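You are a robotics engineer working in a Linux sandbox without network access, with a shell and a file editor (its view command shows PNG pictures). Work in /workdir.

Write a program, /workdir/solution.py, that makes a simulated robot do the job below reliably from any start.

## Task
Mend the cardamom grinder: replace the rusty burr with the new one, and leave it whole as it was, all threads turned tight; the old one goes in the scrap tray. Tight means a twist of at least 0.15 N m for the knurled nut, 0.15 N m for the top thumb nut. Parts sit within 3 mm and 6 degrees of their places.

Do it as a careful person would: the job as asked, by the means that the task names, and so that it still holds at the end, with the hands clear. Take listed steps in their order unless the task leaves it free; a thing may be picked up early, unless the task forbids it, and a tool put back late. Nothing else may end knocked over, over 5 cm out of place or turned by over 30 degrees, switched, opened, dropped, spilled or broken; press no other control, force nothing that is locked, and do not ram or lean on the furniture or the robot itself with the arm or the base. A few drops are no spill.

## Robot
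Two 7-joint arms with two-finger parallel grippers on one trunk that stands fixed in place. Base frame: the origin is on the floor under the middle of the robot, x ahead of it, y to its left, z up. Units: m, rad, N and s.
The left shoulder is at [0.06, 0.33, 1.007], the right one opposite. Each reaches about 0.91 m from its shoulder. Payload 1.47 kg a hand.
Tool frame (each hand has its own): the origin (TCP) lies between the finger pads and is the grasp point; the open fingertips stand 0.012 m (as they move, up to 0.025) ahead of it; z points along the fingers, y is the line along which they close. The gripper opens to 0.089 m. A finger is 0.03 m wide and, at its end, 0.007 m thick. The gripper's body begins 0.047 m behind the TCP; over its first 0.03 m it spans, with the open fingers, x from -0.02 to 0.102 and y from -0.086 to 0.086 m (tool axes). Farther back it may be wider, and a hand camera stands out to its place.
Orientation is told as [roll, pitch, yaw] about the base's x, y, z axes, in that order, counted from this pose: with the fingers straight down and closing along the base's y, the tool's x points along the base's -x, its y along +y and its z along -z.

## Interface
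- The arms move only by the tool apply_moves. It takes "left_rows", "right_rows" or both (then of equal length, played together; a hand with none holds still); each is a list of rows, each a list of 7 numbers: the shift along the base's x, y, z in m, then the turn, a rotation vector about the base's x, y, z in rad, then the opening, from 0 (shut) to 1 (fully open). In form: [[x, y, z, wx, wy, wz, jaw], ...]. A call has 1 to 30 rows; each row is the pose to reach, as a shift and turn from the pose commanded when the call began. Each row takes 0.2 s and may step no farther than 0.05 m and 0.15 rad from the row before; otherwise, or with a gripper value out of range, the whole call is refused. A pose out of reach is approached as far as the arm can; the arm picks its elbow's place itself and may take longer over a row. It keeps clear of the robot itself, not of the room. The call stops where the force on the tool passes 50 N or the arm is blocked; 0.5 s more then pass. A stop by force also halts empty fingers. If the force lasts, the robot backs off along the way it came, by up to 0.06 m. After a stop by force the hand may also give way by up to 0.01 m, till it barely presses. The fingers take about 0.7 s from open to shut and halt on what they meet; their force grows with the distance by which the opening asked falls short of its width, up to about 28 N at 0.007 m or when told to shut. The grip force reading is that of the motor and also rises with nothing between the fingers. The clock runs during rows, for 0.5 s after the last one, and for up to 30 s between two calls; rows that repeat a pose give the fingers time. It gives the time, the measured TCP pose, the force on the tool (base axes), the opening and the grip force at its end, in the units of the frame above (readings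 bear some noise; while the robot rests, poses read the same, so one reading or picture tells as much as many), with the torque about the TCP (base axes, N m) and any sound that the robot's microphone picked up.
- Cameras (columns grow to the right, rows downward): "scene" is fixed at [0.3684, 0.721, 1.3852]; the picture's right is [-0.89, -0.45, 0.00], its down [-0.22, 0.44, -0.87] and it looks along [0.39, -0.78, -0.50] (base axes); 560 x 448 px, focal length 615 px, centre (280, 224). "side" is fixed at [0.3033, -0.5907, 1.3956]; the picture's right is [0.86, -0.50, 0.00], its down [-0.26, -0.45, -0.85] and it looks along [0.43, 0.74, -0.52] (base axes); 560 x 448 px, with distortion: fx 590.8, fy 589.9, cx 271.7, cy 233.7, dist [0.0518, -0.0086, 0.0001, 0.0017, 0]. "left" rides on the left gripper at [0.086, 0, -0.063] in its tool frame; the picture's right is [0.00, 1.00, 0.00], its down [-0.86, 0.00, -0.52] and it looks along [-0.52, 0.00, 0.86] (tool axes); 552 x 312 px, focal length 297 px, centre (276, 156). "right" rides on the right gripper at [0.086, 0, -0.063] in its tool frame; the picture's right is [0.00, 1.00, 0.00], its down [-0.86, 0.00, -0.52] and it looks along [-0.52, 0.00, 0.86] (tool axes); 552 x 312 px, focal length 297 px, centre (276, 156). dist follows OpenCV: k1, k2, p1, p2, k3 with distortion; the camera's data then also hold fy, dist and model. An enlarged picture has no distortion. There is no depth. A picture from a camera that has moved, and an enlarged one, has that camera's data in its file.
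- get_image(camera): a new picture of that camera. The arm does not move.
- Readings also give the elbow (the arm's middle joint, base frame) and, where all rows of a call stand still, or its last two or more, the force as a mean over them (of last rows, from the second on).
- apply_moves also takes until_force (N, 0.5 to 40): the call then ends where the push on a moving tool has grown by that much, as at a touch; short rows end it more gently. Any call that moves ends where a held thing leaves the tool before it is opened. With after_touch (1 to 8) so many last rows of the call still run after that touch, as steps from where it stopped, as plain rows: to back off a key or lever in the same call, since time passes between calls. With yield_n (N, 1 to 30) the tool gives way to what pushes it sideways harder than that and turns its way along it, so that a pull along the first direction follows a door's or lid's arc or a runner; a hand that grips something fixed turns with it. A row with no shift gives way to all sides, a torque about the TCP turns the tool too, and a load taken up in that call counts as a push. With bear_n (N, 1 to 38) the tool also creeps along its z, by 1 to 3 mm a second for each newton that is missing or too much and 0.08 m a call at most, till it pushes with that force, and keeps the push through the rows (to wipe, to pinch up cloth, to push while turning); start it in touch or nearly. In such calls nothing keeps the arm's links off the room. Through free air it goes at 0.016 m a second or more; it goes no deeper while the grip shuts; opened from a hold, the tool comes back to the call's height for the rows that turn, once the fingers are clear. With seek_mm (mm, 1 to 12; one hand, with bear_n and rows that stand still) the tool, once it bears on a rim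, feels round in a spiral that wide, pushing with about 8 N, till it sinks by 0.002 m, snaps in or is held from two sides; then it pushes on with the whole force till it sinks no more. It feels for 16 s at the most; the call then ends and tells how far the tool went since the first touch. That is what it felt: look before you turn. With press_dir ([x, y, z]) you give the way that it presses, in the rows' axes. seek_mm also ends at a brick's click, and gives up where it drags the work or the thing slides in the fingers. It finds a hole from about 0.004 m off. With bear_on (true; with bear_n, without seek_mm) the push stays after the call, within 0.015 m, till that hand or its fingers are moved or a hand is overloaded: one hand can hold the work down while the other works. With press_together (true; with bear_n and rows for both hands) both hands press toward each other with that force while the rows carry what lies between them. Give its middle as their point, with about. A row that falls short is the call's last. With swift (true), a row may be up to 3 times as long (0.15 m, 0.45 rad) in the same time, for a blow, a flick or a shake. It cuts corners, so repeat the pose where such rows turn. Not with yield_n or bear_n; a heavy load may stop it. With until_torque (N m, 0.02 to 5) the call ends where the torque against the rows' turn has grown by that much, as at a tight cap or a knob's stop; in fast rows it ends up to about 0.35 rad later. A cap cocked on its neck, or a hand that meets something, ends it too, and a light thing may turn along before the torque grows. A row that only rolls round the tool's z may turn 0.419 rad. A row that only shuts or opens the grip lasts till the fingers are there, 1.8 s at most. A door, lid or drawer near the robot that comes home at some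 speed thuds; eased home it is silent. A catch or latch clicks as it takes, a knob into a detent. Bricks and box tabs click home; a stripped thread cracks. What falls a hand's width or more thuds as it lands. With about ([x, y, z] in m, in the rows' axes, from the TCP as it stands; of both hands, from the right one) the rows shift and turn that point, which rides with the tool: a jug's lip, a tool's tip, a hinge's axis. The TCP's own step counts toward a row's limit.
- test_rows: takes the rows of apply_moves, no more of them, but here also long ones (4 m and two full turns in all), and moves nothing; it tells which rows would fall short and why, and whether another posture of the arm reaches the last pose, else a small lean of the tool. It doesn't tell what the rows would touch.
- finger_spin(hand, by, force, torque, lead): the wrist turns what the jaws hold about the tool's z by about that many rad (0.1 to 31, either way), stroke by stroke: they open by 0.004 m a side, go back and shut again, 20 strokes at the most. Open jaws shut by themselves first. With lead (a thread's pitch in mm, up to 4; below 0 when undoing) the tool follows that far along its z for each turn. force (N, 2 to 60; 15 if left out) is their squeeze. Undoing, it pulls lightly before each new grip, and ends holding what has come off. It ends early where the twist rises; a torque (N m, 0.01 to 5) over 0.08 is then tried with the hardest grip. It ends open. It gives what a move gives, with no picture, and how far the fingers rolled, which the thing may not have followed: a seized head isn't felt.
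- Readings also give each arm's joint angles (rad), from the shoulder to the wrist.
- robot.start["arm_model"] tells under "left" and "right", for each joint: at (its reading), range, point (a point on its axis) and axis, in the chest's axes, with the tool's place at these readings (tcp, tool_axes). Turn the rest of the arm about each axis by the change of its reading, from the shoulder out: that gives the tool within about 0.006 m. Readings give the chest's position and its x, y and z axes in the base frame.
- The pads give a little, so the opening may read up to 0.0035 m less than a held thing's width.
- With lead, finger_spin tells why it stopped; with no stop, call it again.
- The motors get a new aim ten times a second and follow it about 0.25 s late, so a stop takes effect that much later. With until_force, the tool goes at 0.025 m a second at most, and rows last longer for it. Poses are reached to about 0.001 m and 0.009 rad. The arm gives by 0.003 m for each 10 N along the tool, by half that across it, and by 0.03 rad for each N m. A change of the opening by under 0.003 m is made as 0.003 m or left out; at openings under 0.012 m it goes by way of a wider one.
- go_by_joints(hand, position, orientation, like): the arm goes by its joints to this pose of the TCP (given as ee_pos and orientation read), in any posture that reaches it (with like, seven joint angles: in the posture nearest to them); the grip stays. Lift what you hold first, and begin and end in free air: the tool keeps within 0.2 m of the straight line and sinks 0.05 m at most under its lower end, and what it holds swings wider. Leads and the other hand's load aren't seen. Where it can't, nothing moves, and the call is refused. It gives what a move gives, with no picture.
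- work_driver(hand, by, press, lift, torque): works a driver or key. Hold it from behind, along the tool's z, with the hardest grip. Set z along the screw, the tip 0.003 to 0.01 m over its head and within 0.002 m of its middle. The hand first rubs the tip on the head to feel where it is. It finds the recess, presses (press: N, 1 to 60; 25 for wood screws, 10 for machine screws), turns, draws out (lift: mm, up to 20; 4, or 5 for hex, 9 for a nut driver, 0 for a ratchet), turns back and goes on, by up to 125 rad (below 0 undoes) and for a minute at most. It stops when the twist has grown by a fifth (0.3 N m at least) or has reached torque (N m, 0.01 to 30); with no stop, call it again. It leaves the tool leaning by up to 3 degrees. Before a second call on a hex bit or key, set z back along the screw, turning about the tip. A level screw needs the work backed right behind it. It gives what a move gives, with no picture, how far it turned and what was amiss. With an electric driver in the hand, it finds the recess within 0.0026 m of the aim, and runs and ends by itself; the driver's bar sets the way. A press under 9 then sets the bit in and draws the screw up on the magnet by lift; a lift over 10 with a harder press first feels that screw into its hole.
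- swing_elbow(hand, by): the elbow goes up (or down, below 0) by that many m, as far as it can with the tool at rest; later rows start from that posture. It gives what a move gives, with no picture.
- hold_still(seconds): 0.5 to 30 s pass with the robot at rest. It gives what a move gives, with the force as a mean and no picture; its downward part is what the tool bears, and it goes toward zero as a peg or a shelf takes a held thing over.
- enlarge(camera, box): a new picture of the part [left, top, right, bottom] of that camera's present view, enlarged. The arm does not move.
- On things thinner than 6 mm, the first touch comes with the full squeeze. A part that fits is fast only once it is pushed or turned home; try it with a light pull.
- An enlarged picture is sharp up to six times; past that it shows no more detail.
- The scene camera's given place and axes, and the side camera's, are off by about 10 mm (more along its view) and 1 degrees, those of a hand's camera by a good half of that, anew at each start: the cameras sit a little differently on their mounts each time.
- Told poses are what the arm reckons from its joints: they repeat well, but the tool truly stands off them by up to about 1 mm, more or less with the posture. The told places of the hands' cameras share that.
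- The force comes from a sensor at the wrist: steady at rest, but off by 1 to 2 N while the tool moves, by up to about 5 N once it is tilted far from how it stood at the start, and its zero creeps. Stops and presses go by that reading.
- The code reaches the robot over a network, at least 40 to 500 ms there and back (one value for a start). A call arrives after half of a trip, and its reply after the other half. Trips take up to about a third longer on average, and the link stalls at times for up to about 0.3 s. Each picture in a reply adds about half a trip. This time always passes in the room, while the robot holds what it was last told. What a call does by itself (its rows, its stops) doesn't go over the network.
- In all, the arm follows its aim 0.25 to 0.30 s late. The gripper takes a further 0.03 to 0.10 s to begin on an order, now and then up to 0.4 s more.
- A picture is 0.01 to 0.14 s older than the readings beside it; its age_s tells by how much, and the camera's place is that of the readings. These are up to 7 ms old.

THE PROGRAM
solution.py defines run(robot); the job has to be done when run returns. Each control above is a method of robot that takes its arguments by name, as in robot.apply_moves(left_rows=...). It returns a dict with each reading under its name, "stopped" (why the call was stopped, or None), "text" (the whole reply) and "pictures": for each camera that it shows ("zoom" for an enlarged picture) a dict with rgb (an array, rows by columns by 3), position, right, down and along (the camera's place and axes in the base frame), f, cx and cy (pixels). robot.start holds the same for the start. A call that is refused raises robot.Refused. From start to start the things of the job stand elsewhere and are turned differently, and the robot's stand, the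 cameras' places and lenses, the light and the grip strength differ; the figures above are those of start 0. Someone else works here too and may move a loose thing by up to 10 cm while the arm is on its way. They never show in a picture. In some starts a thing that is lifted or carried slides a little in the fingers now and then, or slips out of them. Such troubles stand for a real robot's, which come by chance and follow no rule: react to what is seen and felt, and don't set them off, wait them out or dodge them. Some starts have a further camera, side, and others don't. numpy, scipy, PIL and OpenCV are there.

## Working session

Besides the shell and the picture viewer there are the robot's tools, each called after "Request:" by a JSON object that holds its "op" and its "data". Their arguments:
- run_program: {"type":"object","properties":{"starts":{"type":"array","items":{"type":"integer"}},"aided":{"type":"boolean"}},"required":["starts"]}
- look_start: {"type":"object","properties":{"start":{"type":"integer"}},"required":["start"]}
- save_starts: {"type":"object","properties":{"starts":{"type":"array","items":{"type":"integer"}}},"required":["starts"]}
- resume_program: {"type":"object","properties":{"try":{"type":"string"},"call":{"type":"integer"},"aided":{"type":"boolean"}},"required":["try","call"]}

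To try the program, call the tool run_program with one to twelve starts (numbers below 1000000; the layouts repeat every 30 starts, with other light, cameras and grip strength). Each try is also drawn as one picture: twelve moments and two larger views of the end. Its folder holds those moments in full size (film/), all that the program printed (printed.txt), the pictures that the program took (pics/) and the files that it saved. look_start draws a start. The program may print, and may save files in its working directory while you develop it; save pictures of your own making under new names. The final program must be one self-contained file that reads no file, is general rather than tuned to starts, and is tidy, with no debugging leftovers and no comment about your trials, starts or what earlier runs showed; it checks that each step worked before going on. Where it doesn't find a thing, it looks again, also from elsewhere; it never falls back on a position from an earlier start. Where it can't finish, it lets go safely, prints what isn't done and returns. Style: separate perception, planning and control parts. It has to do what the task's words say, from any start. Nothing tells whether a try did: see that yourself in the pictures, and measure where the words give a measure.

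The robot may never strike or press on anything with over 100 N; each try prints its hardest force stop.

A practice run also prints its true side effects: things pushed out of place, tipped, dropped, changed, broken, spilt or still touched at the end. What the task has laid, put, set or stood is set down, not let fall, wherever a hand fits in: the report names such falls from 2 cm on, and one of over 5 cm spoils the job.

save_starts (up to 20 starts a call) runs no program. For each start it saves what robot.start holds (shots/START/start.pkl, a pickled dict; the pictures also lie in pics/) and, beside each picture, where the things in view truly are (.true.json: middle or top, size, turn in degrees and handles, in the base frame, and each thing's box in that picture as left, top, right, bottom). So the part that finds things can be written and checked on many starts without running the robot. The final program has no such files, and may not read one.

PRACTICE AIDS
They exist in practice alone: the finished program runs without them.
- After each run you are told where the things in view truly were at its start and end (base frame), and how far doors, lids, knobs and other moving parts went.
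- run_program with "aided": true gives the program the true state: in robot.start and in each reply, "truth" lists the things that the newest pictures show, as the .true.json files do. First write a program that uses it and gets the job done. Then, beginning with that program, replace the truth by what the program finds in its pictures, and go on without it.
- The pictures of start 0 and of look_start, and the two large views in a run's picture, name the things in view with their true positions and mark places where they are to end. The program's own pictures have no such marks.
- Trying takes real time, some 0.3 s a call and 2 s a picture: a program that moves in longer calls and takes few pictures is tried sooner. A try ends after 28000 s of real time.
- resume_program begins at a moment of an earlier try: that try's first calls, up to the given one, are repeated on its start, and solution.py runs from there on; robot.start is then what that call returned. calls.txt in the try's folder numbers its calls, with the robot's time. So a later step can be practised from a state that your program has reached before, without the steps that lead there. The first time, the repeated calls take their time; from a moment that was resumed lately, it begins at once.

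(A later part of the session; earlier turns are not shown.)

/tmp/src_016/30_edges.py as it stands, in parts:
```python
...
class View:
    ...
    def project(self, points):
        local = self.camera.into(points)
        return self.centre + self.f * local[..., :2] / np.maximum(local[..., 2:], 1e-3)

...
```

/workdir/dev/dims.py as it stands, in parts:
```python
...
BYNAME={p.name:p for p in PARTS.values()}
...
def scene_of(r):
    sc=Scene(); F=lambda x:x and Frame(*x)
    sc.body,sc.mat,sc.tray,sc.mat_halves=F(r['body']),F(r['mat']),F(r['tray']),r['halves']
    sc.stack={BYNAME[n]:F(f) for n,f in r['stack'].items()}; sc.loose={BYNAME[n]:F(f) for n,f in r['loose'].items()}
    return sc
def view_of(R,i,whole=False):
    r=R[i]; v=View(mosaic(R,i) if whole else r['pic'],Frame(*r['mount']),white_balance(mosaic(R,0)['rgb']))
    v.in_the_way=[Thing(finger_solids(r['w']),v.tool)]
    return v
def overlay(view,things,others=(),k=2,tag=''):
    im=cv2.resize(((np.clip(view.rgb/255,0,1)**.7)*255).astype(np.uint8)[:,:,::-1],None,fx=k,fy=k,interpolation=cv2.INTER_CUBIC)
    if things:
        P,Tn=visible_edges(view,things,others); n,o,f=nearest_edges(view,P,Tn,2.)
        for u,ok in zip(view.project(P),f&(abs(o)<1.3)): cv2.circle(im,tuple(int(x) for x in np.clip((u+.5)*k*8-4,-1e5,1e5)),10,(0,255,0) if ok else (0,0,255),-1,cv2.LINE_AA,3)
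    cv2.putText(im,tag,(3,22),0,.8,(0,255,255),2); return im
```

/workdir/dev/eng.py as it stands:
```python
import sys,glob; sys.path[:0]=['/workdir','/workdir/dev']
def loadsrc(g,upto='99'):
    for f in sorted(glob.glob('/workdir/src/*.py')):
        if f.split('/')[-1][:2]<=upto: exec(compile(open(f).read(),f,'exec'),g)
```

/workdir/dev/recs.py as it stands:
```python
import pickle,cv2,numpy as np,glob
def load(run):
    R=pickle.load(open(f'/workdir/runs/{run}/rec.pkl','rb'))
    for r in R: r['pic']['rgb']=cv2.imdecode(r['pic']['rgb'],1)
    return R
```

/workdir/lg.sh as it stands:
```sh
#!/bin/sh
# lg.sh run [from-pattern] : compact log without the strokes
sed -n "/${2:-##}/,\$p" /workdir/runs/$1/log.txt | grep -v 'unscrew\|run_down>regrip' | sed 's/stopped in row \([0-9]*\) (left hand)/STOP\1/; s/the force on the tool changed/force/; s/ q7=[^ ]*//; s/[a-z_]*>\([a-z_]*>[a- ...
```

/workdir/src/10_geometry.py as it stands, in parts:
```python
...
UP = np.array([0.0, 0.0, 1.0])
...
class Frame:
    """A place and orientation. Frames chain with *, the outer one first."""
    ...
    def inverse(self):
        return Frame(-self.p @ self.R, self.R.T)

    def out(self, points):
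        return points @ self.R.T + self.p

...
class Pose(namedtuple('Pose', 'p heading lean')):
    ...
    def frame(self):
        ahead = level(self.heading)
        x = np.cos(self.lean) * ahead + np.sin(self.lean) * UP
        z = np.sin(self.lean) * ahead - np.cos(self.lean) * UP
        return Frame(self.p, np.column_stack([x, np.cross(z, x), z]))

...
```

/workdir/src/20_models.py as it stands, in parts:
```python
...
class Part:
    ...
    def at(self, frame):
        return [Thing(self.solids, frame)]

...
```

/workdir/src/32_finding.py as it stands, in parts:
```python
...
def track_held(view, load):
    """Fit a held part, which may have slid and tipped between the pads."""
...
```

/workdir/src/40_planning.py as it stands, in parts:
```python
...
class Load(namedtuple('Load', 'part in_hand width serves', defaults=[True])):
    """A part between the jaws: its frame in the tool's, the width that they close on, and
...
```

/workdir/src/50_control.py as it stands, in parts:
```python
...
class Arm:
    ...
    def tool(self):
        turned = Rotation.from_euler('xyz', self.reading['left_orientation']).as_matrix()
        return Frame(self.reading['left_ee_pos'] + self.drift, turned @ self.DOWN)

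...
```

Request:
{"op": "run_program", "data": {"starts": [0,5,23], "aided": true}}

```text
start 0: the program ran to its end; ended at 239 s after 100 calls; force stops 0; side effects: cm hopper is still touched; picture: runs/023_start0/film.png
truly, at the start (base frame, m): cardamom grinder body middle [0.728, 0.136, 0.82], turned -128.0 degrees; new burr middle [0.618, -0.098, 0.752], turned 57.0 degrees; grinding ring middle [0.728, 0.136, 0.816], turned -128.0 degrees; grinder hopper middle [0.728, 0.136, 0.842], turned -128.0 degrees; grinder crank middle [0.7, 0.125, 0.896], turned -158.0 degrees; knurled nut middle [0.728, 0.136, 0.876], turned -128.0 degrees; top thumb nut middle [0.728, 0.136, 0.903], turned -128.0 degrees; rusty burr middle [0.728, 0.136, 0.82], turned -128.0 degrees; scrap top [0.726, -0.079, 0.741], turned -114.0 degrees
truly, at the end (base frame, m): cardamom grinder body middle [0.728, 0.136, 0.82], turned -127.0 degrees; new burr middle [0.618, -0.098, 0.752], turned 57.0 degrees; grinding ring middle [0.728, 0.136, 0.816], turned -127.0 degrees; grinder hopper middle [0.601, 0.205, 0.829], turned 180.0 degrees; grinder crank middle [0.635, 0.006, 0.752], turned -71.0 degrees; knurled nut middle [0.685, 0.272, 0.742], turned 69.0 degrees; top thumb nut middle [0.626, 0.285, 0.747], turned 116.0 degrees; rusty burr middle [0.728, 0.136, 0.82], turned -127.0 degrees; scrap top [0.726, -0.079, 0.741], turned -114.0 degrees; blue work board middle [0.705, 0.061, 0.731], turned -92.0 degrees; small tea glass middle [0.61, 0.405, 0.764], turned -90.0 degrees; small tea glass middle [0.7, 0.405, 0.764], turned -90.0 degrees; carrier stem middle [0.795, 0.4, 0.82], turned -90.0 degrees; stem block middle [0.795, 0.4, 0.745], turned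 -90.0 degrees; small tea glass middle [0.61, 0.49, 0.764], turned -90.0 degrees; small tea glass middle [0.7, 0.49, 0.764], turned -90.0 degrees
Trouble with the hopper: the place for it had changed.
Trouble with the hopper: the place for it had changed.
Trouble with the hopper: the place for it had changed.
Trouble with the hopper: the place for it had changed.
Stopped: there is no room on the mat for the hopper.
Stopped: there is no room on the mat for the hopper.
Not done: remove the hopper, remove the grinding ring, scrap the rusty burr, fit the new burr, fit the grindint =238.5

start 5: the program ran to its end; ended at 660 s after 331 calls; force stops 0; side effects: none; picture: runs/023_start5/film.png
truly, at the start (base frame, m): cardamom grinder body middle [0.714, 0.099, 0.82], turned -75.0 degrees; new burr middle [0.579, -0.017, 0.752], turned 69.0 degrees; grinding ring middle [0.714, 0.099, 0.816], turned -75.0 degrees; grinder hopper middle [0.714, 0.099, 0.842], turned -75.0 degrees; grinder crank middle [0.706, 0.069, 0.896], turned -105.0 degrees; knurled nut middle [0.714, 0.099, 0.876], turned -75.0 degrees; top thumb nut middle [0.714, 0.099, 0.903], turned -75.0 degrees; rusty burr middle [0.714, 0.099, 0.82], turned -75.0 degrees; scrap top [0.605, -0.137, 0.741], turned -164.0 degrees; small tea glass middle [0.56, 0.355, 0.764], turned -90.0 degrees; small tea glass middle [0.56, 0.44, 0.764], turned -90.0 degrees; small tea glass middle [0.65, 0.355, 0.764], turned -90.0 degrees
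truly, at the end (base frame, m): cardamom grinder body middle [0.715, 0.098, 0.82], turned -75.0 degrees; new burr middle [0.716, 0.098, 0.82], turned 78.0 degrees; grinding ring middle [0.716, 0.098, 0.816], turned -74.0 degrees; grinder hopper middle [0.716, 0.098, 0.842], turned -75.0 degrees; grinder crank middle [0.711, 0.067, 0.894], turned -98.0 degrees; knurled nut middle [0.715, 0.098, 0.876], turned 122.0 degrees; top thumb nut middle [0.76, 0.298, 0.735], turned -107.0 degrees; rusty burr middle [0.606, -0.136, 0.756], turned -94.0 degrees; scrap top [0.605, -0.137, 0.741], turned -164.0 degrees; dry tag middle [0.56, -0.468, 0.767], turned 0.0 degrees; clean tag middle [0.56, -0.508, 0.767], turned 0.0 degrees; tag block middle [0.56, -0.488, 0.735], turned -90.0 degrees
The knurled nut is tight: 0.58 N m.
Trouble with the thumb nut: the jaws did not close on it.
Trouble with the thumb nut: the jaws did not close on it.
Stopped: the thumb nut is not to be seen.
Not done: fit the thumb nut, check the rusty burr.
t =659.6

start 23: the program ran to its end; ended at 722 s after 380 calls; force stops 0; side effects: none; picture: runs/023_start23/film.png
truly, at the start (base frame, m): cardamom grinder body middle [0.62, 0.125, 0.82], turned -76.0 degrees; new burr middle [0.605, -0.011, 0.752], turned -50.0 degrees; grinding ring middle [0.62, 0.125, 0.816], turned -76.0 degrees; grinder hopper middle [0.62, 0.125, 0.842], turned -76.0 degrees; grinder crank middle [0.612, 0.096, 0.896], turned -106.0 degrees; knurled nut middle [0.62, 0.125, 0.876], turned -76.0 degrees; top thumb nut middle [0.62, 0.125, 0.903], turned -76.0 degrees; rusty burr middle [0.62, 0.125, 0.82], turned -76.0 degrees; scrap top [0.711, -0.03, 0.741], turned -109.0 degrees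; small tea glass middle [0.56, 0.455, 0.764], turned -90.0 degrees
truly, at the end (base frame, m): cardamom grinder body middle [0.622, 0.125, 0.82], turned -77.0 degrees; new burr middle [0.622, 0.125, 0.82], turned -89.0 degrees; grinding ring middle [0.622, 0.125, 0.816], turned -78.0 degrees; grinder hopper middle [0.623, 0.125, 0.842], turned 102.0 degrees; grinder crank middle [0.618, 0.094, 0.894], turned -97.0 degrees; knurled nut middle [0.622, 0.125, 0.876], turned 115.0 degrees; top thumb nut middle [0.664, 0.22, 0.749], turned 101.0 degrees; rusty burr middle [0.712, -0.03, 0.756], turned -93.0 degrees; scrap top [0.711, -0.03, 0.741], turned -109.0 degrees; clean tag middle [0.56, -0.408, 0.767], turned 0.0 degrees; dry tag middle [0.56, -0.368, 0.767], turned 0.0 degrees; tag block middle [0.56, -0.388, 0.735], turned -90.0 degrees
Trouble with the new burr: it left the fingers.
Trouble with the new burr: it does not sit on its seat.
Trouble with the hopper: it left the fingers.
The knurled nut is tight: 0.60 N m.
The knurled nut is tight: 0.47 N m.
Trouble with the thumb nut: the jaws did not close on it.
Stopped: the thumb nut is not to be seen.
Not done: fit the thumb nut, check the rusty burr.
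t =722.0
```

```bash
cd /workdir; ./lg.sh 023_start0 '## remove hopper' 170 | head -60; ./lg.sh 023_start5 '## fit thumb' 190 | head -70
```

```text
## remove hopper call 86
 ~ knurled nut e=[ .2 -.2 -.5] yaw=-17.9/69.0 tilt=.1/0 
87 t=215.1 sight_on_shaft>travel r10 p=[.7283 .1357 .9462] F=[.2 .2 .4] Mz=-.02 w=.0332 
88 pic17 remove>take_off>sight_on_shaft
 track sup=.91 n=516
 track sup=.95 n=240
 ~ body e=[ .7 -.2 -1. ] yaw=-127.5/-127.0 tilt=.1/0 
 ~ hopper stack e=[ .7 -.4 -1. ] yaw=52.4/-127.0 tilt=.1/0 [ . -. 76.]
89 t=216.6 take_off>reach_down r2 p=[.7286 .1362 .9019] F=[-.1 .2 .4] Mz=-.02 w=.0332 
90 t=218.8 reach_down>lower r8 p=[.7285 .1367 .88] F=[.1 .4 .3] Mz=-.01 w=.0332 
91 t=219.9 take_off>shut_on r1 p=[.7285 .1367 .8803] F=[.3 .3 .6] Mz=-.02 w=.02 
 ~ load hopper [-10.6 .1 66.2] e=[ .7 -.4 -1. ] yaw=52.4/-127.0 tilt=.1/0
92 t=222.3 remove>take_off r9 p=[.7286 .1366 .9763] F=[-.2 .1 -1.5] Mz=-.04 w=.02 opper[.728 .136 .938]y-127t0 
 pick (array([ .614 -.095 .786]) np.float64(-.39) .66 np.float64(.018000000000000002) True)
 plan_parking Spot(foot=array([.7942 .2573 .7364]) yaw=np.float64(.0))
93 t=225.8 set_down>travel r10 p=[.7749 .2579 .8666] F=[.0 .3 -1.2] Mz=-.03 w=.02 opper[.774 .258 .828]y-180t0 cpu=.7
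94 pic18 remove>park>set_down
 track sup=1.00 n=105
 ground_looks False
Trouble with the hopper: the place for it had changed.
 pick (array([ .614 -.095 .786]) np.float64(-.39) .66 np.float64(.018000000000000002) True)
 plan_parking Spot(foot=array([.675 .0323 .7364]) yaw=np.float64(-.3141592653589793))
 ~ load hopper [-10.9 .1 66.6] e=[ .5 -.6 . ] yaw=.5/-180.0 tilt=.0/0
95 t=231.4 set_down>travel r17 p=[.6565 .0386 .8655] F=[-.1 .3 -1.4] Mz=-.02 w=.02 opper[.656 .039 .827]y162t0 cpu=1.3
96 pic19 remove>park>set_down
 track sup=.99 n=104
 ground_looks False
Trouble with the hopper: the place for it had changed.
 pick (array([ .614 -.095 .786]) np.float64(-.39) .66 np.float64(.018000000000000002) True)
 plan_parking Spot(foot=array([.5976 .0954 .7364]) yaw=np.float64(-.3141592653589793))
 ~ load hopper [-10.9 .1 66.6] e=[ 1.1 .1 -.3] yaw=-17.9/162.0 tilt=.0/0
97 t=234.7 set_down>travel r5 p=[.579 .1024 .8664] F=[.4 .2 -1.2] Mz=-.02 w=.02 opper[.578 .103 .828]y162t0 cpu=1.4
98 pic20 remove>park>set_down
 track sup=.98 n=104
 ground_looks False
Trouble with the hopper: the place for it had changed.
 pick (array([ .614 -.095 .786]) np.float64(-.39) .66 np.float64(.018000000000000002) True)
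 plan_parking None
 pick (array([ .614 -.095 .786]) np.float64(-.39) .66 np.float64(.018000000000000002) True)
 plan_parking Spot(foot=array([.622 .2044 .7364]) yaw=np.float64(.0))
 ~ load hopper [-10.7 .1 66.8] e=[ .8 -.5 -.2] yaw=-17.9/162.0 tilt=.0/0
99 t=238.5 set_down>travel r5 p=[.602 .2043 .8675] F=[-.1 .0 -1.4] Mz=-.02 w=.02 opper[.601 .204 .829]y180t0 cpu=2.0
100 pic21 remove>park>set_down
 track sup=.99 n=104
 ground_looks False
Trouble with the hopper: the place for it had changed.
 pick (array([ .614 -.095 .786]) np.float64(-.39) .66 np.float64(.018000000000000002) True)
 plan_parking None
 pick (array([ .614 -.095 .786]) np.float64(-.39) .66 np.float64(.018000000000000002) True)
 plan_parking None
Stopped: there is no room on the mat for the hopper.
 pick (array([ .614 -.095 .786]) np.float64(-.39) .66 np.float64(.018000000000000002) True)
 plan_parking None
 pick (array([ .614 -.095 .786]) np.float64(-.39) .66 np.float64(.018000000000000002) True)
 plan_parking None
Stopped: there is no room on the mat for the hopper.
Not done: remove the hopper remove the grinding ring scrap the rusty burr fit the new burr fit the grinding ring fit the hopper fit the knurled nut fit the crank fit the 
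 ~ load hopper [-10.7 .1 66.8] e=[ .7 -.6 -.7] yaw=-.1/180.0 tilt=.0/0
## fit thumb nut call 238
 pick (array([.76 .233 .763]) np.float64(.63) .0 np.float64(.024) True)
 ~ body e=[ 1. .5 -.8] yaw=-75.4/-75.0 tilt=.0/0 
 ~ crank stack e=[ .6 -.5 2.3] yaw=-96.0/-96.0 tilt=4.5/7 [ .6 -.3 147.6]
239 t=505.7 pick_up>travel r19 p=[.7589 .2323 .8321] F=[.3 .0 .5] Mz=-.02 w=.038 
240 pic42 fit>pick_up>sight_loose
 track sup=.94 n=86
 ~ thumb nut e=[ .8 .5 -.6] yaw=36.2/-173.0 tilt=.3/0 
241 t=507.1 pick_up>reach_down r2 p=[.7593 .232 .786] F=[.7 -.4 .1] Mz=-.02 w=.038 
242 t=509.4 reach_down>lower r8 p=[.7596 .2319 .7633] F=[.5 .0 .4] Mz=-.02 w=.038 
243 t=511.3 pick_up>shut_on r1 p=[.7598 .2318 .7636] F=[.1 .3 2.0] Mz=-.01 w=.0236 b nut[.76 .232 .747]y-173t0 
 ~ load thumb nut [-.6 -.5 27.1] e=[-.2 .5 -.6] yaw=36.2/-173.0 tilt=.3/0
244 t=512.9 fit>pick_up r4 p=[.7591 .2319 .8134] F=[.7 .1 -.2] Mz=-.03 w=.0236 b nut[.759 .232 .797]y-173t0 
INJ (np.float64(.72) np.float64(.1)) thumb nut .0
245 t=515.7 put_on>travel r10 p=[.7152 .0971 .9398] F=[.7 .1 .2] Mz=-.03 w=.0236 b nut[.715 .097 .924]y132t0 
246 pic43 fit>put_on
 track sup=.74 n=86
 track sup=.73 n=86
 track sup=.54 n=85
 track sup=.53 n=78
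 track sup=.55 n=85
 track sup=.34 n=76
 track sup=.40 n=83
 track sup=.76 n=496
 ~ body e=[ 1.5 .8 -1.4] yaw=-75.5/-75.0 tilt=.0/0 
 ~ load thumb nut [-1.9 .3 28.4] e=[-.5 1. -2.7] yaw=-19.5/132.0 tilt=.0/0
247 t=517.2 fit>put_on r1 p=[.7181 .0988 .9354] F=[.2 .0 -.1] Mz=-.04 w=.0236 b nut[.718 .099 .919]y132t1 
248 t=519.0 put_on>lower r4 p=[.717 .098 .9292] F=[-.2 .5 .0] Mz=-.03 w=.0236 b nut[.717 .098 .913]y132t1 STOP4: force 
249 t=521.3 put_on>start_thread r8 p=[.7166 .0976 .929] F=[.2 .1 .1] Mz=-.02 w=.0236 b nut[.717 .098 .913]y75t1 
250 t=522.4 let_go>open r1 p=[.717 .0965 .9289] F=[.7 .1 .5] Mz=-.03 w=.0365 b nut[.712 .198 .752]y132t29 heard: thud 
 ~ thumb nut stack e=[ 4.3 -99.3 156.1] yaw=-76.3/132.0 tilt=.0/29 [ . . 162.]
251 t=523.4 screw_home>reach_for_nut r1 p=[.7159 .0979 .9269] F=[.2 .5 -.1] Mz=-.03 w=.0365 b nut[.721 .188 .747]y99t0 
Trouble with the thumb nut: the jaws did not close on it.
253 t=528.6 recover>open r1 p=[.7158 .0984 .9266] F=[.4 .2 .1] Mz=-.03 w=.0369 
254 t=529.7 recover>rise r2 p=[.7123 .0993 .9601] F=[.7 .0 .2] Mz=-.03 w=.0369 
255 t=535.1 sight_on_shaft>travel r22 p=[.7161 .0984 .9464] F=[.7 .0 .1] Mz=-.03 w=.0369 
256 pic44 recover>sight_on_shaft
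 track sup=.71 n=570
 track sup=.20 n=86
 track sup=.26 n=85
 ~ body e=[ 1.4 .7 -1.1] yaw=-75.6/-75.0 tilt=.0/0 
257 t=539.1 overviews>travel r9 p=[.554 .0164 1.2372] F=[.3 -.2 .5] Mz=-.01 w=.0885 
258 pic45 recover>survey>overviews
259 pic46 recover>survey>overviews
260 pic47 recover>survey>overviews
261 pic48 recover>survey>overviews
 track sup=.86 n=643
 track sup=.97 n=59
 find_loose sup=.90 n=86
 pick (array([.719 .198 .766]) np.float64(-1.26) .85 np.float64(.024) False)
 ~ body e=[ 1.8 .7 -1. ] yaw=-75.6/-75.0 tilt=.0/0 
 ~ thumb nut e=[ 1.4 .2 -.5] yaw=-27.3/99.0 tilt=.0/0 
262 t=546.3 pick_up>travel r16 p=[.7188 .1971 .8358] F=[.7 .3 .5] Mz=-.09 w=.0372 cpu=1.5
263 pic49 fit>pick_up>sight_loose
 track sup=1.00 n=77
 ~ thumb nut e=[ .5 . -.5] yaw=-27.5/99.0 tilt=.4/0 
264 t=548.5 pick_up>reach_down r2 p=[.7174 .1978 .7891] F=[.8 .3 .8] Mz=-.11 w=.0372 
265 t=550.8 reach_down>lower r8 p=[.7175 .1975 .7661] F=[.9 .3 .6] Mz=-.11 w=.0372 
266 t=551.9 pick_up>shut_on r1 p=[.7175 .1975 .7662] F=[.7 .4 1.0] Mz=-.1 w=.0236 b nut[.721 .188 .748]y99t0 
 ~ load thumb nut [-14.9 -.3 27.2] e=[ .4 .1 -1.5] yaw=-72.3/99.0 tilt=.4/0
267 t=553.5 fit>pick_up r4 p=[.7177 .1979 .816] F=[.9 .1 .0] Mz=-.11 w=.0236 b nut[.721 .188 .797]y99t0 
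 plan_parking Spot(foot=array([.5879 .0621 .736 ]) yaw=np.float64(-.6283185307179586))
268 t=557.7 set_down>travel r16 p=[.5621 .0795 .8276] F=[.4 -.1 .0] Mz=-.05 w=.0236 b nut[.571 .073 .809]y136t0 
269 pic50 fit>park>set_down
 track sup=.92 n=76
 ground_looks True
 ~ load thumb nut [-15.9 -.3 27.4] e=[ .2 .8 -1.5] yaw=-36.0/135.0 tilt=.0/0
270 t=559.3 set_down>travel r3 p=[.5783 .0679 .7788] F=[.3 .1 .4] Mz=-.06 w=.0236 b nut[.587 .062 .76]y135t1 
271 t=561.3 set_down>lower r6 p=[.578 .0677 .7661] F=[.8 .2 .8] Mz=-.06 w=.0236 b nut[.587 .062 .748]y135t0 STOP6: force 
272 t=562.5 let_go>open r1 p=[.578 .0677 .7661] F=[.5 -.2 .7] Mz=-.03 w=.0369 b nut[.587 .062 .747]y135t0 
```

```bash
cd /workdir; ./lg.sh 023_start5 '^272 ' 190 | grep -v 'overviews$' | cut -c1-170 | sed -n '8,60p'; cd dev; cat > t_one.py <<'EOF'
from dims import *
R=load('023_start0'); ims=[]
for i in (18,19,20):
    r=R[i]; sc=scene_of(r); v=view_of(R,i); part=BYNAME[r['load'][0]]; f=v.tool*Frame(*r['load'][1])
    ims.append(overlay(v,part.at(f),k=1,tag=str(i)))
R=load('023_start5')
for i in (43,):
    r=R[i]; sc=scene_of(r); v=view_of(R,i); part=BYNAME[r['load'][0]]; f=v.tool*Frame(*r['load'][1])
    ims.append(overlay(v,part.at(f),k=1,tag=str(i)))
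cv2.imwrite('/tmp/o.png',np.vstack([np.hstack(ims[:2]),np.hstack(ims[2:])]))
EOF
python3 t_one.py
```

```text
275 t=567.3 pick_up>travel r8 p=[.5864 .0622 .8317] F=[.4 .1 .1] Mz=-.02 w=.0369 
276 pic52 fit>pick_up>sight_loose
 track sup=.95 n=86
 ~ thumb nut e=[ .4 .4 -.5] yaw=-36.0/135.0 tilt=.0/0 
277 t=568.9 pick_up>reach_down r2 p=[.5861 .0622 .7854] F=[.5 .2 -.1] Mz=-.03 w=.0369 
278 t=571.2 reach_down>lower r8 p=[.5867 .062 .7627] F=[.2 .1 .2] Mz=-.02 w=.0369 
279 t=572.5 pick_up>shut_on r1 p=[.5871 .062 .7635] F=[.8 .0 .7] Mz=-.02 w=.0236 b nut[.587 .062 .748]y135t0 
 ~ load thumb nut [-.7 .3 27.2] e=[ .4 .4 -1.5] yaw=-36.0/135.0 tilt=.0/0
280 t=574.0 fit>pick_up r4 p=[.5864 .0621 .8131] F=[.4 .0 -.6] Mz=-.02 w=.0236 b nut[.586 .062 .797]y135t0 
INJ (np.float64(.72) np.float64(.1)) thumb nut .0
281 t=576.7 put_on>travel r10 p=[.7165 .0975 .9395] F=[.2 -.1 .2] Mz=-.02 w=.0236 b nut[.716 .098 .924]y151t0 
282 pic53 fit>put_on
 track sup=.77 n=86
 track sup=.75 n=494
 ~ body e=[ 1.4 .8 -1.3] yaw=-75.5/-75.0 tilt=.1/0 
 ~ load thumb nut [-1.6 .2 27.8] e=[-.1 .2 -1.9] yaw=-19.9/151.0 tilt=.0/0
283 t=578.0 fit>put_on r1 p=[.7171 .0972 .9353] F=[.4 .1 -.5] Mz=-.03 w=.0236 b nut[.717 .098 .919]y151t0 
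284 t=579.8 put_on>lower r4 p=[.717 .0977 .9283] F=[-.2 .1 .0] Mz=-.01 w=.0236 b nut[.717 .098 .912]y151t0 STOP4: force 
285 t=582.1 put_on>start_thread r8 p=[.7162 .0967 .9284] F=[.1 .4 .4] Mz=-.02 w=.0236 b nut[.716 .097 .912]y95t0 
286 t=583.2 let_go>open r1 p=[.7162 .0967 .9283] F=[.2 .2 .0] Mz=-.02 w=.0369 crank[.711 .067 .894]y-97t7 b nut[.777 .306 .741]y-59t89 heard: thud 
 ~ thumb nut stack e=[ -60.7 -207.3 167.2] yaw=-76.6/-59.0 tilt=.1/89 [ . . 162.]
287 t=584.1 screw_home>reach_for_nut r1 p=[.7157 .0979 .9267] F=[.3 .3 .0] Mz=-.02 w=.0369 b nut[.76 .298 .735]y-107t180 
Trouble with the thumb nut: the jaws did not close on it.
289 t=589.3 recover>open r1 p=[.7158 .0981 .9267] F=[.1 .2 .1] Mz=-.02 w=.0369 
290 t=590.5 recover>rise r2 p=[.7122 .0994 .9597] F=[.3 .0 -.1] Mz=-.01 w=.0369 
291 t=596.4 sight_on_shaft>travel r22 p=[.7159 .098 .9476] F=[.4 .2 .1] Mz=-.02 w=.0369 
292 pic54 recover>sight_on_shaft
 track sup=.73 n=572
 track sup=.21 n=86
 track sup=.27 n=86
 ~ body e=[ 1.5 .8 -1.2] yaw=-75.4/-75.0 tilt=.1/0 
293 t=600.6 overviews>travel r10 p=[.5534 .0172 1.2375] F=[.1 -.2 .1] Mz=-.01 w=.0885 
 track sup=.84 n=644
 track sup=.97 n=59
 find_loose sup=.83 n=23
 ~ body e=[ 1.8 .3 -1. ] yaw=-75.5/-75.0 tilt=.0/0 
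298 t=607.5 overviews>travel r7 p=[.6838 .1169 1.0581] F=[.3 -.8 .2] Mz=.05 w=.0885 cpu=3.9
 track sup=.80 n=680
 track sup=.00 n=0
 find_loose sup=.70 n=87
 pick (array([.762 .302 .754]) np.float64(-1.52) -.3 np.float64(.024) False)
 ~ body e=[ 1.7 1.3 -1. ] yaw=-75.5/-75.0 tilt=.0/0 
 ~ thumb nut e=[ 2. 3.6 -.4] yaw=-27.3/-107.0 tilt=.0/180 
303 t=618.0 pick_up>travel r17 p=[.7606 .3006 .8217] F=[-.1 .3 -.5] Mz=-.03 w=.0376 cpu=5.3
304 pic63 fit>pick_up>sight_loose
 track sup=.38 n=86
 find_loose sup=.62 n=78
305 t=624.6 overviews>travel r22 p=[.5535 .0178 1.2369] F=[.2 .0 .3] Mz=-.02 w=.0885 cpu=1.1
 track sup=.83 n=644
 track sup=.97 n=59
 find_loose sup=.82 n=34
 ~ body e=[ 1.7 .7 -1. ] yaw=-75.5/-75.0 tilt=.0/0 
310 t=631.4 overviews>travel r7 p=[.6831 .1165 1.0585] F=[.1 -.4 .1] Mz=-.01 w=.0885 cpu=3.7
```

View /tmp/o.png

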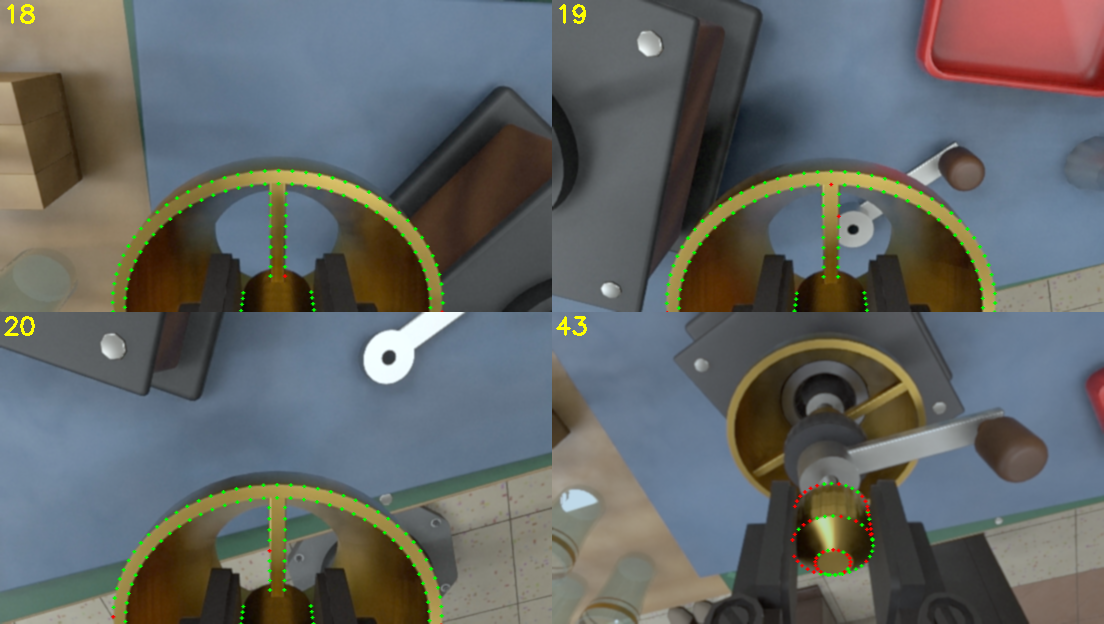

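```bash
cd /workdir; ./lg.sh 018_start1 '## fit thumb' 150 | sed -n '6,24p'; echo; grep -n 'load\|Trouble\|left the\|##\|slid\|thud' runs/023_start23/log.txt | sed 's/  */ /g; s/, / /g' | cut -c1-200 | sed 's/q7=.*Mz=[^ ]*//'
```

```text
259 pic11 fit>pick_up>sight_loose
 track sup=.98 n=85
 ~ thumb nut e=[-.8 -1.1 -.6] yaw=-36.0/84.0 tilt=.3/0 
260 t=513.0 pick_up>reach_down r2 p=[.6519 .2315 .7862] F=[.3 .4 -.3] Mz=.0 w=.0381 
261 t=515.2 reach_down>lower r8 p=[.6521 .2319 .7626] F=[.6 .3 -.4] Mz=.01 w=.0381 
262 t=516.5 pick_up>shut_on r1 p=[.6522 .232 .7628] F=[.6 .5 -.2] Mz=.01 w=.0236 b nut[.652 .232 .748]y84t0 
 ~ load thumb nut [-.4 .5 26.2] e=[-.8 -1.1 -1.6] yaw=-35.9/84.0 tilt=.3/0
263 t=518.1 fit>pick_up r4 p=[.652 .2319 .8135] F=[.5 .4 -1.3] Mz=.0 w=.0236 b nut[.652 .232 .798]y84t0 
264 t=520.6 put_on>travel r9 p=[.6634 .095 .9382] F=[.7 .5 -1.0] Mz=.01 w=.0236 b nut[.663 .095 .923]y98t1 
265 pic12 fit>put_on
 track sup=.76 n=85
 track sup=.72 n=489
 ~ body e=[-1.5 -1.4 -1. ] yaw=-59.5/-60.0 tilt=.1/0 
 ~ load thumb nut [-1.5 -.2 27.1] e=[-1.4 -.6 -2.1] yaw=-21.3/98.0 tilt=.0/1
266 t=521.7 fit>put_on r1 p=[.6639 .0941 .9339] F=[.4 .5 -1.1] Mz=.01 w=.0236 b nut[.664 .094 .919]y98t1 
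267 t=523.3 put_on>lower r4 p=[.6638 .0948 .9264] F=[-.1 .9 -1.1] Mz=.01 w=.0236 b nut[.664 .095 .911]y98t0 STOP4: force 
268 t=525.6 put_on>start_thread r8 p=[.6635 .0944 .9265] F=[1.8 2.5 -1.2] Mz=.01 w=.0236 b nut[.663 .095 .911]y40t1 
269 t=526.7 let_go>open r1 p=[.6628 .0932 .9265] F=[.8 .5 -.5] Mz=.0 w=.0364 b nut[.664 .095 .909]y39t0 
 ~ thumb nut stack e=[-1.4 -1.2 -.5] yaw=-78.7/39.0 tilt=.1/0 [ . . 162.]

38:## remove thumb nut call 14
67: ~ load thumb nut [-0.4 -0. 26.6] e=[0.8 0.1 4.3] yaw=136.6/-98.0 tilt=0.0/0
75: ~ load thumb nut [-0.8 0.3 31.7] e=[ 0.3 -0.1 -1. ] yaw=-17.8/107.0 tilt=1.1/0
83:## remove crank call 43
94: ~ load crank [ 0.4 0.2 26.8] e=[-0.1 -1.4 2.7] yaw=-105.4/-105.0 tilt=4.6/7
102: ~ load crank [-0.6 -0. 27.8] e=[1.1 0.1 1. ] yaw=-0.0/0.0 tilt=1.2/2
110:## remove knurled nut call 56
138: ~ load knurled nut [-0.4 -0.1 26.4] e=[ 0.8 -0.2 1.1] yaw=136.1/-65.0 tilt=0.0/0
146: ~ load knurled nut [-0.6 0.1 27.9] e=[ 0.7 0.3 -1.2] yaw=-0.0/159.0 tilt=0.2/1
154:## remove hopper call 86
165: ~ load hopper [-0.1 -0.2 64.7] e=[ 0.9 -0.3 -0.4] yaw=-76.4/-76.0 tilt=0.2/0
173: ~ load hopper [ 0.3 0. 65.1] e=[ 1.7 0.2 -0. ] yaw=-0.4/0.0 tilt=0.4/0
181:## remove grinding ring call 99
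192: ~ load grinding ring [-20.4 -0.4 32.3] e=[ 0. -0.7 0.7] yaw=-20.1/-76.0 tilt=1.7/0
200: ~ load grinding ring [-19.9 0.4 33.7] e=[ 0.9 -0.4 0.7] yaw=-53.8/-109.0 tilt=2.4/1
208:## scrap rusty burr call 112
219: ~ load rusty burr [-26. 0.3 42.1] e=[ 0.9 -0.2 -1.3] yaw=-20.0/-77.0 tilt=0.4/0
226: ~ load rusty burr [-26.6 0.2 41.8] e=[ 0.6 -0.2 -0.6] yaw=-36.1/-93.0 tilt=1.0/0
234:## fit new burr call 125
244: ~ load new burr [-26.6 0.6 42.3] e=[ 1.5 -0.3 -0.3] yaw=24.1/-45.0 tilt=0.1/0
252: ~ load new burr [-27.6 -0.3 42.7] e=[ 0.6 -0.1 0.1] yaw=-19.9/-89.0 tilt=0.9/0
254:135 t=298.8 fit>put_on>lower r30 p=[0.6176 0.1255 0.9166]  w=0.0057 burr[0.621 0.125 0.82]y-89t0 stopped in row 16 (left hand): the held thing left the tool; 
255:Trouble with the new burr: it left the fingers.
269:Trouble with the new burr: it does not sit on its seat.
289: ~ load new burr [-26.2 0.2 41.8] e=[ 1.6 -0.1 5. ] yaw=-20.0/-89.0 tilt=0.2/0
297: ~ load new burr [-30.2 -0.2 45.5] e=[ 0.6 0.7 -0.8] yaw=-20.1/-89.0 tilt=0.0/0
308:## fit grinding ring call 161
320: ~ load grinding ring [-20.9 -0.4 32.2] e=[1.5 0.4 0.5] yaw=-54.3/-110.0 tilt=0.3/0
328: ~ load grinding ring [-21. -0.1 32.1] e=[ 1.2 0.1 -0.1] yaw=-20.0/-76.0 tilt=0.0/0
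340:## fit hopper call 178
351: ~ load hopper [-0.2 -0.2 65. ] e=[ 1.3 0.6 -0.5] yaw=0.1/0.0 tilt=0.2/0
352:184 t=370.2 fit>pick_up r4 p=[0.6551 0.2708 0.8521]  w=0.0 opper[0.663 0.275 0.766]y-8t0 stopped in row 4 (left hand): the held thing left the tool; 
353:Trouble with the hopper: it left the fingers.
382: ~ load hopper [-0.2 0.5 64.8] e=[ 1.2 0. -0.2] yaw=171.7/-8.0 tilt=0.2/0
391: ~ load hopper [ 0. 0.1 65.4] e=[ 0.7 -0.3 -0.1] yaw=-77.2/112.0 tilt=0.0/1
402:## fit knurled nut call 208
413: ~ load knurled nut [-0. 0. 25.8] e=[ 1.5 0.2 -0.2] yaw=0.0/158.0 tilt=0.4/0
427: ~ load knurled nut [-0.7 0.1 26.5] e=[ 0.5 -0.4 -1.3] yaw=-19.8/138.0 tilt=1.0/0
556:## fit crank call 320
567: ~ load crank [-0.6 -0.1 27.2] e=[ 1.9 -0.1 0.2] yaw=0.2/1.0 tilt=0.3/0
575: ~ load crank [-1.5 -0.1 27. ] e=[ 0.7 0.4 -0.3] yaw=-99.1/-99.0 tilt=2.9/2
586:## fit thumb nut call 335
597: ~ load thumb nut [-0.3 -0.2 26.9] e=[ 1.1 -0.7 0.1] yaw=-17.7/107.0 tilt=0.1/0
611: ~ load thumb nut [-1.4 0.1 27.5] e=[ 0.4 0.7 -1.6] yaw=-20.4/105.0 tilt=0.0/0
615:347 t=672.1 fit>put_on>let_go>open r1 p=[0.6235 0.1228 0.9281]  w=0.0369 b nut[0.664 0.22 0.749]y101t88 heard: thud 
618:349 t=677.0 fit>fasten>screw_home>run_down>regrip>shut_on r12 p=[0.6233 0.1232 0.9282]  w=0.0 stopped in row 12 (left hand): the held thing left the tool; 
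619:Trouble with the thumb nut: the jaws did not close on it.
```

```bash
cd /workdir; L=runs/023_start23/log.txt; f(){ sed -n "$1" $L | sed 's/  */ /g; s/, / /g; s/ q7=[^ ]*//; s/\([^0-9]\)0\./\1./g; s/[a-z_]*>\([a-z_]*>[a-z_]* \)/\1/; s/[a-z_]*>\([a-z_]*>[a-z_]* \)/\1/;s/[a-z_]*>\([a-z_]*>[a-z_]* \)/\1/' | cut -c1-170; echo; }; f 253,306p; f 383,400p; f 598,617p
```

```text
134 t=294.8 fit>put_on r1 p=[.6178 .126 .9587] F=[.5 1.5 .0] Mz=-.13 w=.0169 burr[.622 .126 .923]y-89t1 
135 t=298.8 put_on>lower r30 p=[.6176 .1255 .9166] F=[.6 1.1 .9] Mz=-.09 w=.0057 burr[.621 .125 .82]y-89t0 stopped in row 16 (left hand): the held thing left the tool; 
Trouble with the new burr: it left the fingers.
136 t=300.4 recover>open r1 p=[.6176 .1255 .9166] F=[.6 .9 .6] Mz=-.09 w=.0307 
137 t=301.5 recover>rise r2 p=[.6174 .1254 .9468] F=[.5 .8 .5] Mz=-.08 w=.0307 
138 t=302.5 sight_on_shaft>travel r1 p=[.6175 .1255 .9459] F=[.6 .9 .5] Mz=-.09 w=.0307 
139 pic28 recover>sight_on_shaft
 track sup=.89 n=326
 track sup=1.00 n=48
 ~ body e=[ 1.7 . -.1] yaw=-76.4/-76.0 tilt=.2/0 
 ~ new burr stack e=[1.5 .1 3. ] yaw=-76.4/-89.0 tilt=.2/0 [-.1 . 70.2]
140 t=303.7 fit>rise r1 p=[.6175 .1256 .9471] F=[.5 1.0 .4] Mz=-.09 w=.0307 
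141 t=304.6 sight_on_shaft>travel r1 p=[.6169 .1262 .946] F=[.6 1.0 .4] Mz=-.1 w=.0307 
142 pic29 fit>sight_on_shaft
 track sup=.92 n=368
 track sup=1.00 n=48
Trouble with the new burr: it does not sit on its seat.
 ~ body e=[ 1.7 -.3 .1] yaw=-76.4/-76.0 tilt=.2/0 
 ~ new burr stack e=[ 1.5 -.3 4.4] yaw=-76.4/-89.0 tilt=.3/0 [ . . 71.5]
143 t=306.0 recover>open r1 p=[.6169 .1263 .9458] F=[.6 1.1 .5] Mz=-.1 w=.0439 
144 t=307.0 recover>rise r1 p=[.6168 .1266 .9468] F=[.5 1.1 .5] Mz=-.11 w=.0439 
145 t=308.5 sight_on_shaft>travel r1 p=[.6174 .1253 .946] F=[.3 1.4 .5] Mz=-.12 w=.0307 
146 pic30 recover>sight_on_shaft
 track sup=.93 n=366
 track sup=1.00 n=48
 ~ body e=[ 1.8 -.1 .1] yaw=-76.5/-76.0 tilt=.2/0 
 ~ new burr stack e=[ 1.6 -.1 5.3] yaw=-76.5/-89.0 tilt=.1/0 [-.1 . 72.4]
147 t=309.7 sight_on_shaft>travel r1 p=[.6174 .1253 .946] F=[.4 1.3 .5] Mz=-.11 w=.0307 
148 pic31 fit>take_off>sight_on_shaft
 track sup=.93 n=366
 track sup=1.00 n=48
 ~ body e=[ 1.8 -.1 .1] yaw=-76.5/-76.0 tilt=.2/0 
 ~ new burr stack e=[ 1.6 -.1 5. ] yaw=-76.5/-89.0 tilt=.2/0 [-. .1 72.2]
149 t=311.3 take_off>reach_down r3 p=[.6167 .1254 .875] F=[.4 .6 .1] Mz=-.07 w=.0307 
150 t=313.2 reach_down>lower r6 p=[.6173 .1259 .859] F=[.5 1.2 .5] Mz=-.12 w=.0307 
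151 t=314.3 take_off>shut_on r1 p=[.6173 .1258 .8593] F=[.4 1.1 .8] Mz=-.1 w=.0169 
 ~ load new burr [-26.2 .2 41.8] e=[ 1.6 -.1 5. ] yaw=-20.0/-89.0 tilt=.2/0
152 t=316.9 fit>take_off r9 p=[.6167 .1261 .961] F=[.1 1.0 .4] Mz=-.08 w=.0169 burr[.621 .125 .922]y-89t0 
INJ (np.float64(.62) np.float64(.12)) new burr .0
153 t=317.8 put_on>travel r1 p=[.6168 .1261 .9618] F=[.7 .8 -.4] Mz=-.09 w=.0169 burr[.621 .126 .923]y-89t0 
154 pic32 fit>put_on
 track sup=.91 n=57
 track sup=.95 n=197
 ~ body e=[ 1.6 -. .2] yaw=-76.5/-76.0 tilt=.0/0 
 ~ load new burr [-30.2 -.2 45.5] e=[ .6 .7 -.8] yaw=-20.1/-89.0 tilt=.0/0
155 t=319.0 fit>put_on r1 p=[.6174 .1253 .9626] F=[.5 .9 -.1] Mz=-.09 w=.0169 burr[.622 .125 .924]y-89t1 
156 t=322.1 put_on>lower r30 p=[.6178 .1255 .9328] F=[.3 1.0 .0] Mz=-.08 w=.0169 burr[.622 .125 .894]y-89t1 stopped in row 12 (left hand): the force on the tool changed 
157 t=328.3 put_on>lower r26 p=[.6173 .1255 .8596] F=[.5 1.2 .6] Mz=-.09 w=.0169 burr[.621 .125 .821]y-89t1 stopped in row 26 (left hand): the force on the tool changed 
158 t=329.4 let_go>open r1 p=[.6173 .1255 .8595] F=[.4 1.0 .9] Mz=-.09 w=.0312 burr[.621 .125 .82]y-89t0 
 ~ new burr stack e=[ 1.6 -. 1. ] yaw=-20.0/-89.0 tilt=.0/0 [ . . 68.]
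159 t=330.8 fit>rise r3 p=[.6171 .1248 .9472] F=[.1 1.2 .2] Mz=-.11 w=.0312 
160 t=331.7 sight_on_shaft>travel r1 p=[.6172 .1257 .9469] F=[.5 1.2 .4] Mz=-.1 w=.0312 
161 pic33 fit>sight_on_shaft
 track sup=.93 n=371

198 t=391.4 fit>pick_up r4 p=[.664 .274 .8527] F=[.5 .3 -1.5] Mz=.0 w=.0192 opper[.663 .275 .816]y-8t0 
INJ (np.float64(.62) np.float64(.12)) hopper .0
199 t=397.0 put_on>travel r24 p=[.6352 .1669 .9608] F=[.5 .4 -1.3] Mz=-.01 w=.0185 opper[.635 .167 .924]y-177t0 
200 t=399.8 put_on>travel r10 p=[.6234 .1237 .9772] F=[.2 .2 -1.2] Mz=.0 w=.0185 opper[.623 .124 .94]y112t1 
201 pic44 fit>put_on
 track sup=.85 n=117
 track sup=.75 n=412
 ~ body e=[ 1.7 -.3 -.1] yaw=-76.3/-76.0 tilt=.1/0 
 ~ load hopper [ . .1 65.4] e=[ .7 -.3 -.1] yaw=-77.2/112.0 tilt=.0/1
202 t=401.1 fit>put_on r1 p=[.6228 .1244 .9732] F=[.3 .3 -1.4] Mz=.0 w=.0185 opper[.622 .125 .936]y113t1 
203 t=407.8 put_on>lower r30 p=[.6224 .1246 .8845] F=[.4 .3 -1.4] Mz=.0 w=.0185 opper[.622 .125 .848]y113t1 
204 t=409.3 put_on>lower r3 p=[.6223 .1243 .879] F=[.0 .3 .1] Mz=.01 w=.0185 opper[.622 .125 .842]y113t0 stopped in row 3 (left hand): the force on the tool changed 
205 t=410.4 let_go>open r1 p=[.6223 .1243 .8791] F=[.4 .3 .3] Mz=.0 w=.0333 
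 ~ hopper stack e=[ .5 -.3 -.1] yaw=-76.7/113.0 tilt=.1/0 [ . . 76.]
206 t=411.8 fit>rise r3 p=[.6224 .1247 .9428] F=[.2 -.2 .0] Mz=.01 w=.0333 
207 t=412.9 sight_on_shaft>travel r2 p=[.6221 .1228 .9462] F=[.5 .7 -.3] Mz=.0 w=.0333 
208 pic45 fit>sight_on_shaft
 track sup=.78 n=527

341 t=662.8 fit>pick_up r4 p=[.5567 -.0179 .8146] F=[-.3 .4 -.2] Mz=.0 w=.0237 b nut[.556 -.017 .798]y107t0 
INJ (np.float64(.62) np.float64(.12)) thumb nut .0
342 t=665.7 put_on>travel r11 p=[.6226 .1233 .9395] F=[.1 .4 -.3] Mz=.01 w=.0237 b nut[.622 .124 .923]y105t0 
343 pic57 fit>put_on
 track sup=.75 n=83
 track sup=.64 n=81
 track sup=.74 n=85
 track sup=.45 n=77
 track sup=.53 n=85
 track sup=.36 n=73
 track sup=.43 n=83
 track sup=.78 n=507
 ~ body e=[ 1.7 -.2 -.5] yaw=-77.4/-77.0 tilt=.1/0 
 ~ load thumb nut [-1.4 .1 27.5] e=[ .4 .7 -1.6] yaw=-20.4/105.0 tilt=.0/0
344 t=667.1 fit>put_on r1 p=[.6244 .1236 .9356] F=[.2 .6 -.3] Mz=.0 w=.0237 b nut[.624 .125 .919]y105t0 
345 t=668.7 put_on>lower r4 p=[.6234 .1235 .9285] F=[-.5 .7 .1] Mz=.01 w=.0237 b nut[.623 .125 .912]y105t0 stopped in row 4 (left hand): the force on the tool changed 
346 t=671.0 put_on>start_thread r8 p=[.6233 .1228 .929] F=[-.3 .3 .6] Mz=.0 w=.0237 b nut[.623 .124 .912]y48t0 
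347 t=672.1 let_go>open r1 p=[.6235 .1228 .9281] F=[.3 .6 .4] Mz=.0 w=.0369 b nut[.664 .22 .749]y101t88 heard: thud 
 ~ thumb nut stack e=[-40.6 -95.1 160. ] yaw=-77.3/101.0 tilt=.1/88 [ . . 162.]
348 t=673.0 screw_home>reach_for_nut r1 p=[.623 .1237 .927] F=[.2 .5 .3] Mz=.01 w=.0369 b nut[.664 .22 .749]y101t88 
```

```bash
cd /workdir/dev; cat > t_one.py <<'EOF'
from dims import *
ims=[]
for run,i in (('023_start5',43),('023_start23',57)):
    R=load(run); r=R[i]; sc=scene_of(r); v=view_of(R,i); part=BYNAME[r['load'][0]]; L=Load(part,Frame(*r['load'][1]),part.width)
    f=track_held(v,L); print(L.in_hand.p*1e3,(v.tool.inverse()*f.frame).p*1e3,f.support)
    c=(v.project(f.frame.out(UP*.008))*4).astype(int)
    for th in ([],part.at(v.tool*L.in_hand),part.at(f.frame)):
        im=overlay(v,th,k=4); ims.append(im[c[1]-250:c[1]+230,c[0]-200:c[0]+200])
cv2.imwrite('/tmp/o.png',np.vstack([np.hstack(ims[:3]),np.hstack(ims[3:])]))
EOF
python3 t_one.py
```

```text
[-0.59 -0.5  27.15] [-1.89  0.34 28.45] 0.7674418604651163
[-0.35 -0.22 26.88] [-1.67  0.17 27.38] 0.7411764705882353
```

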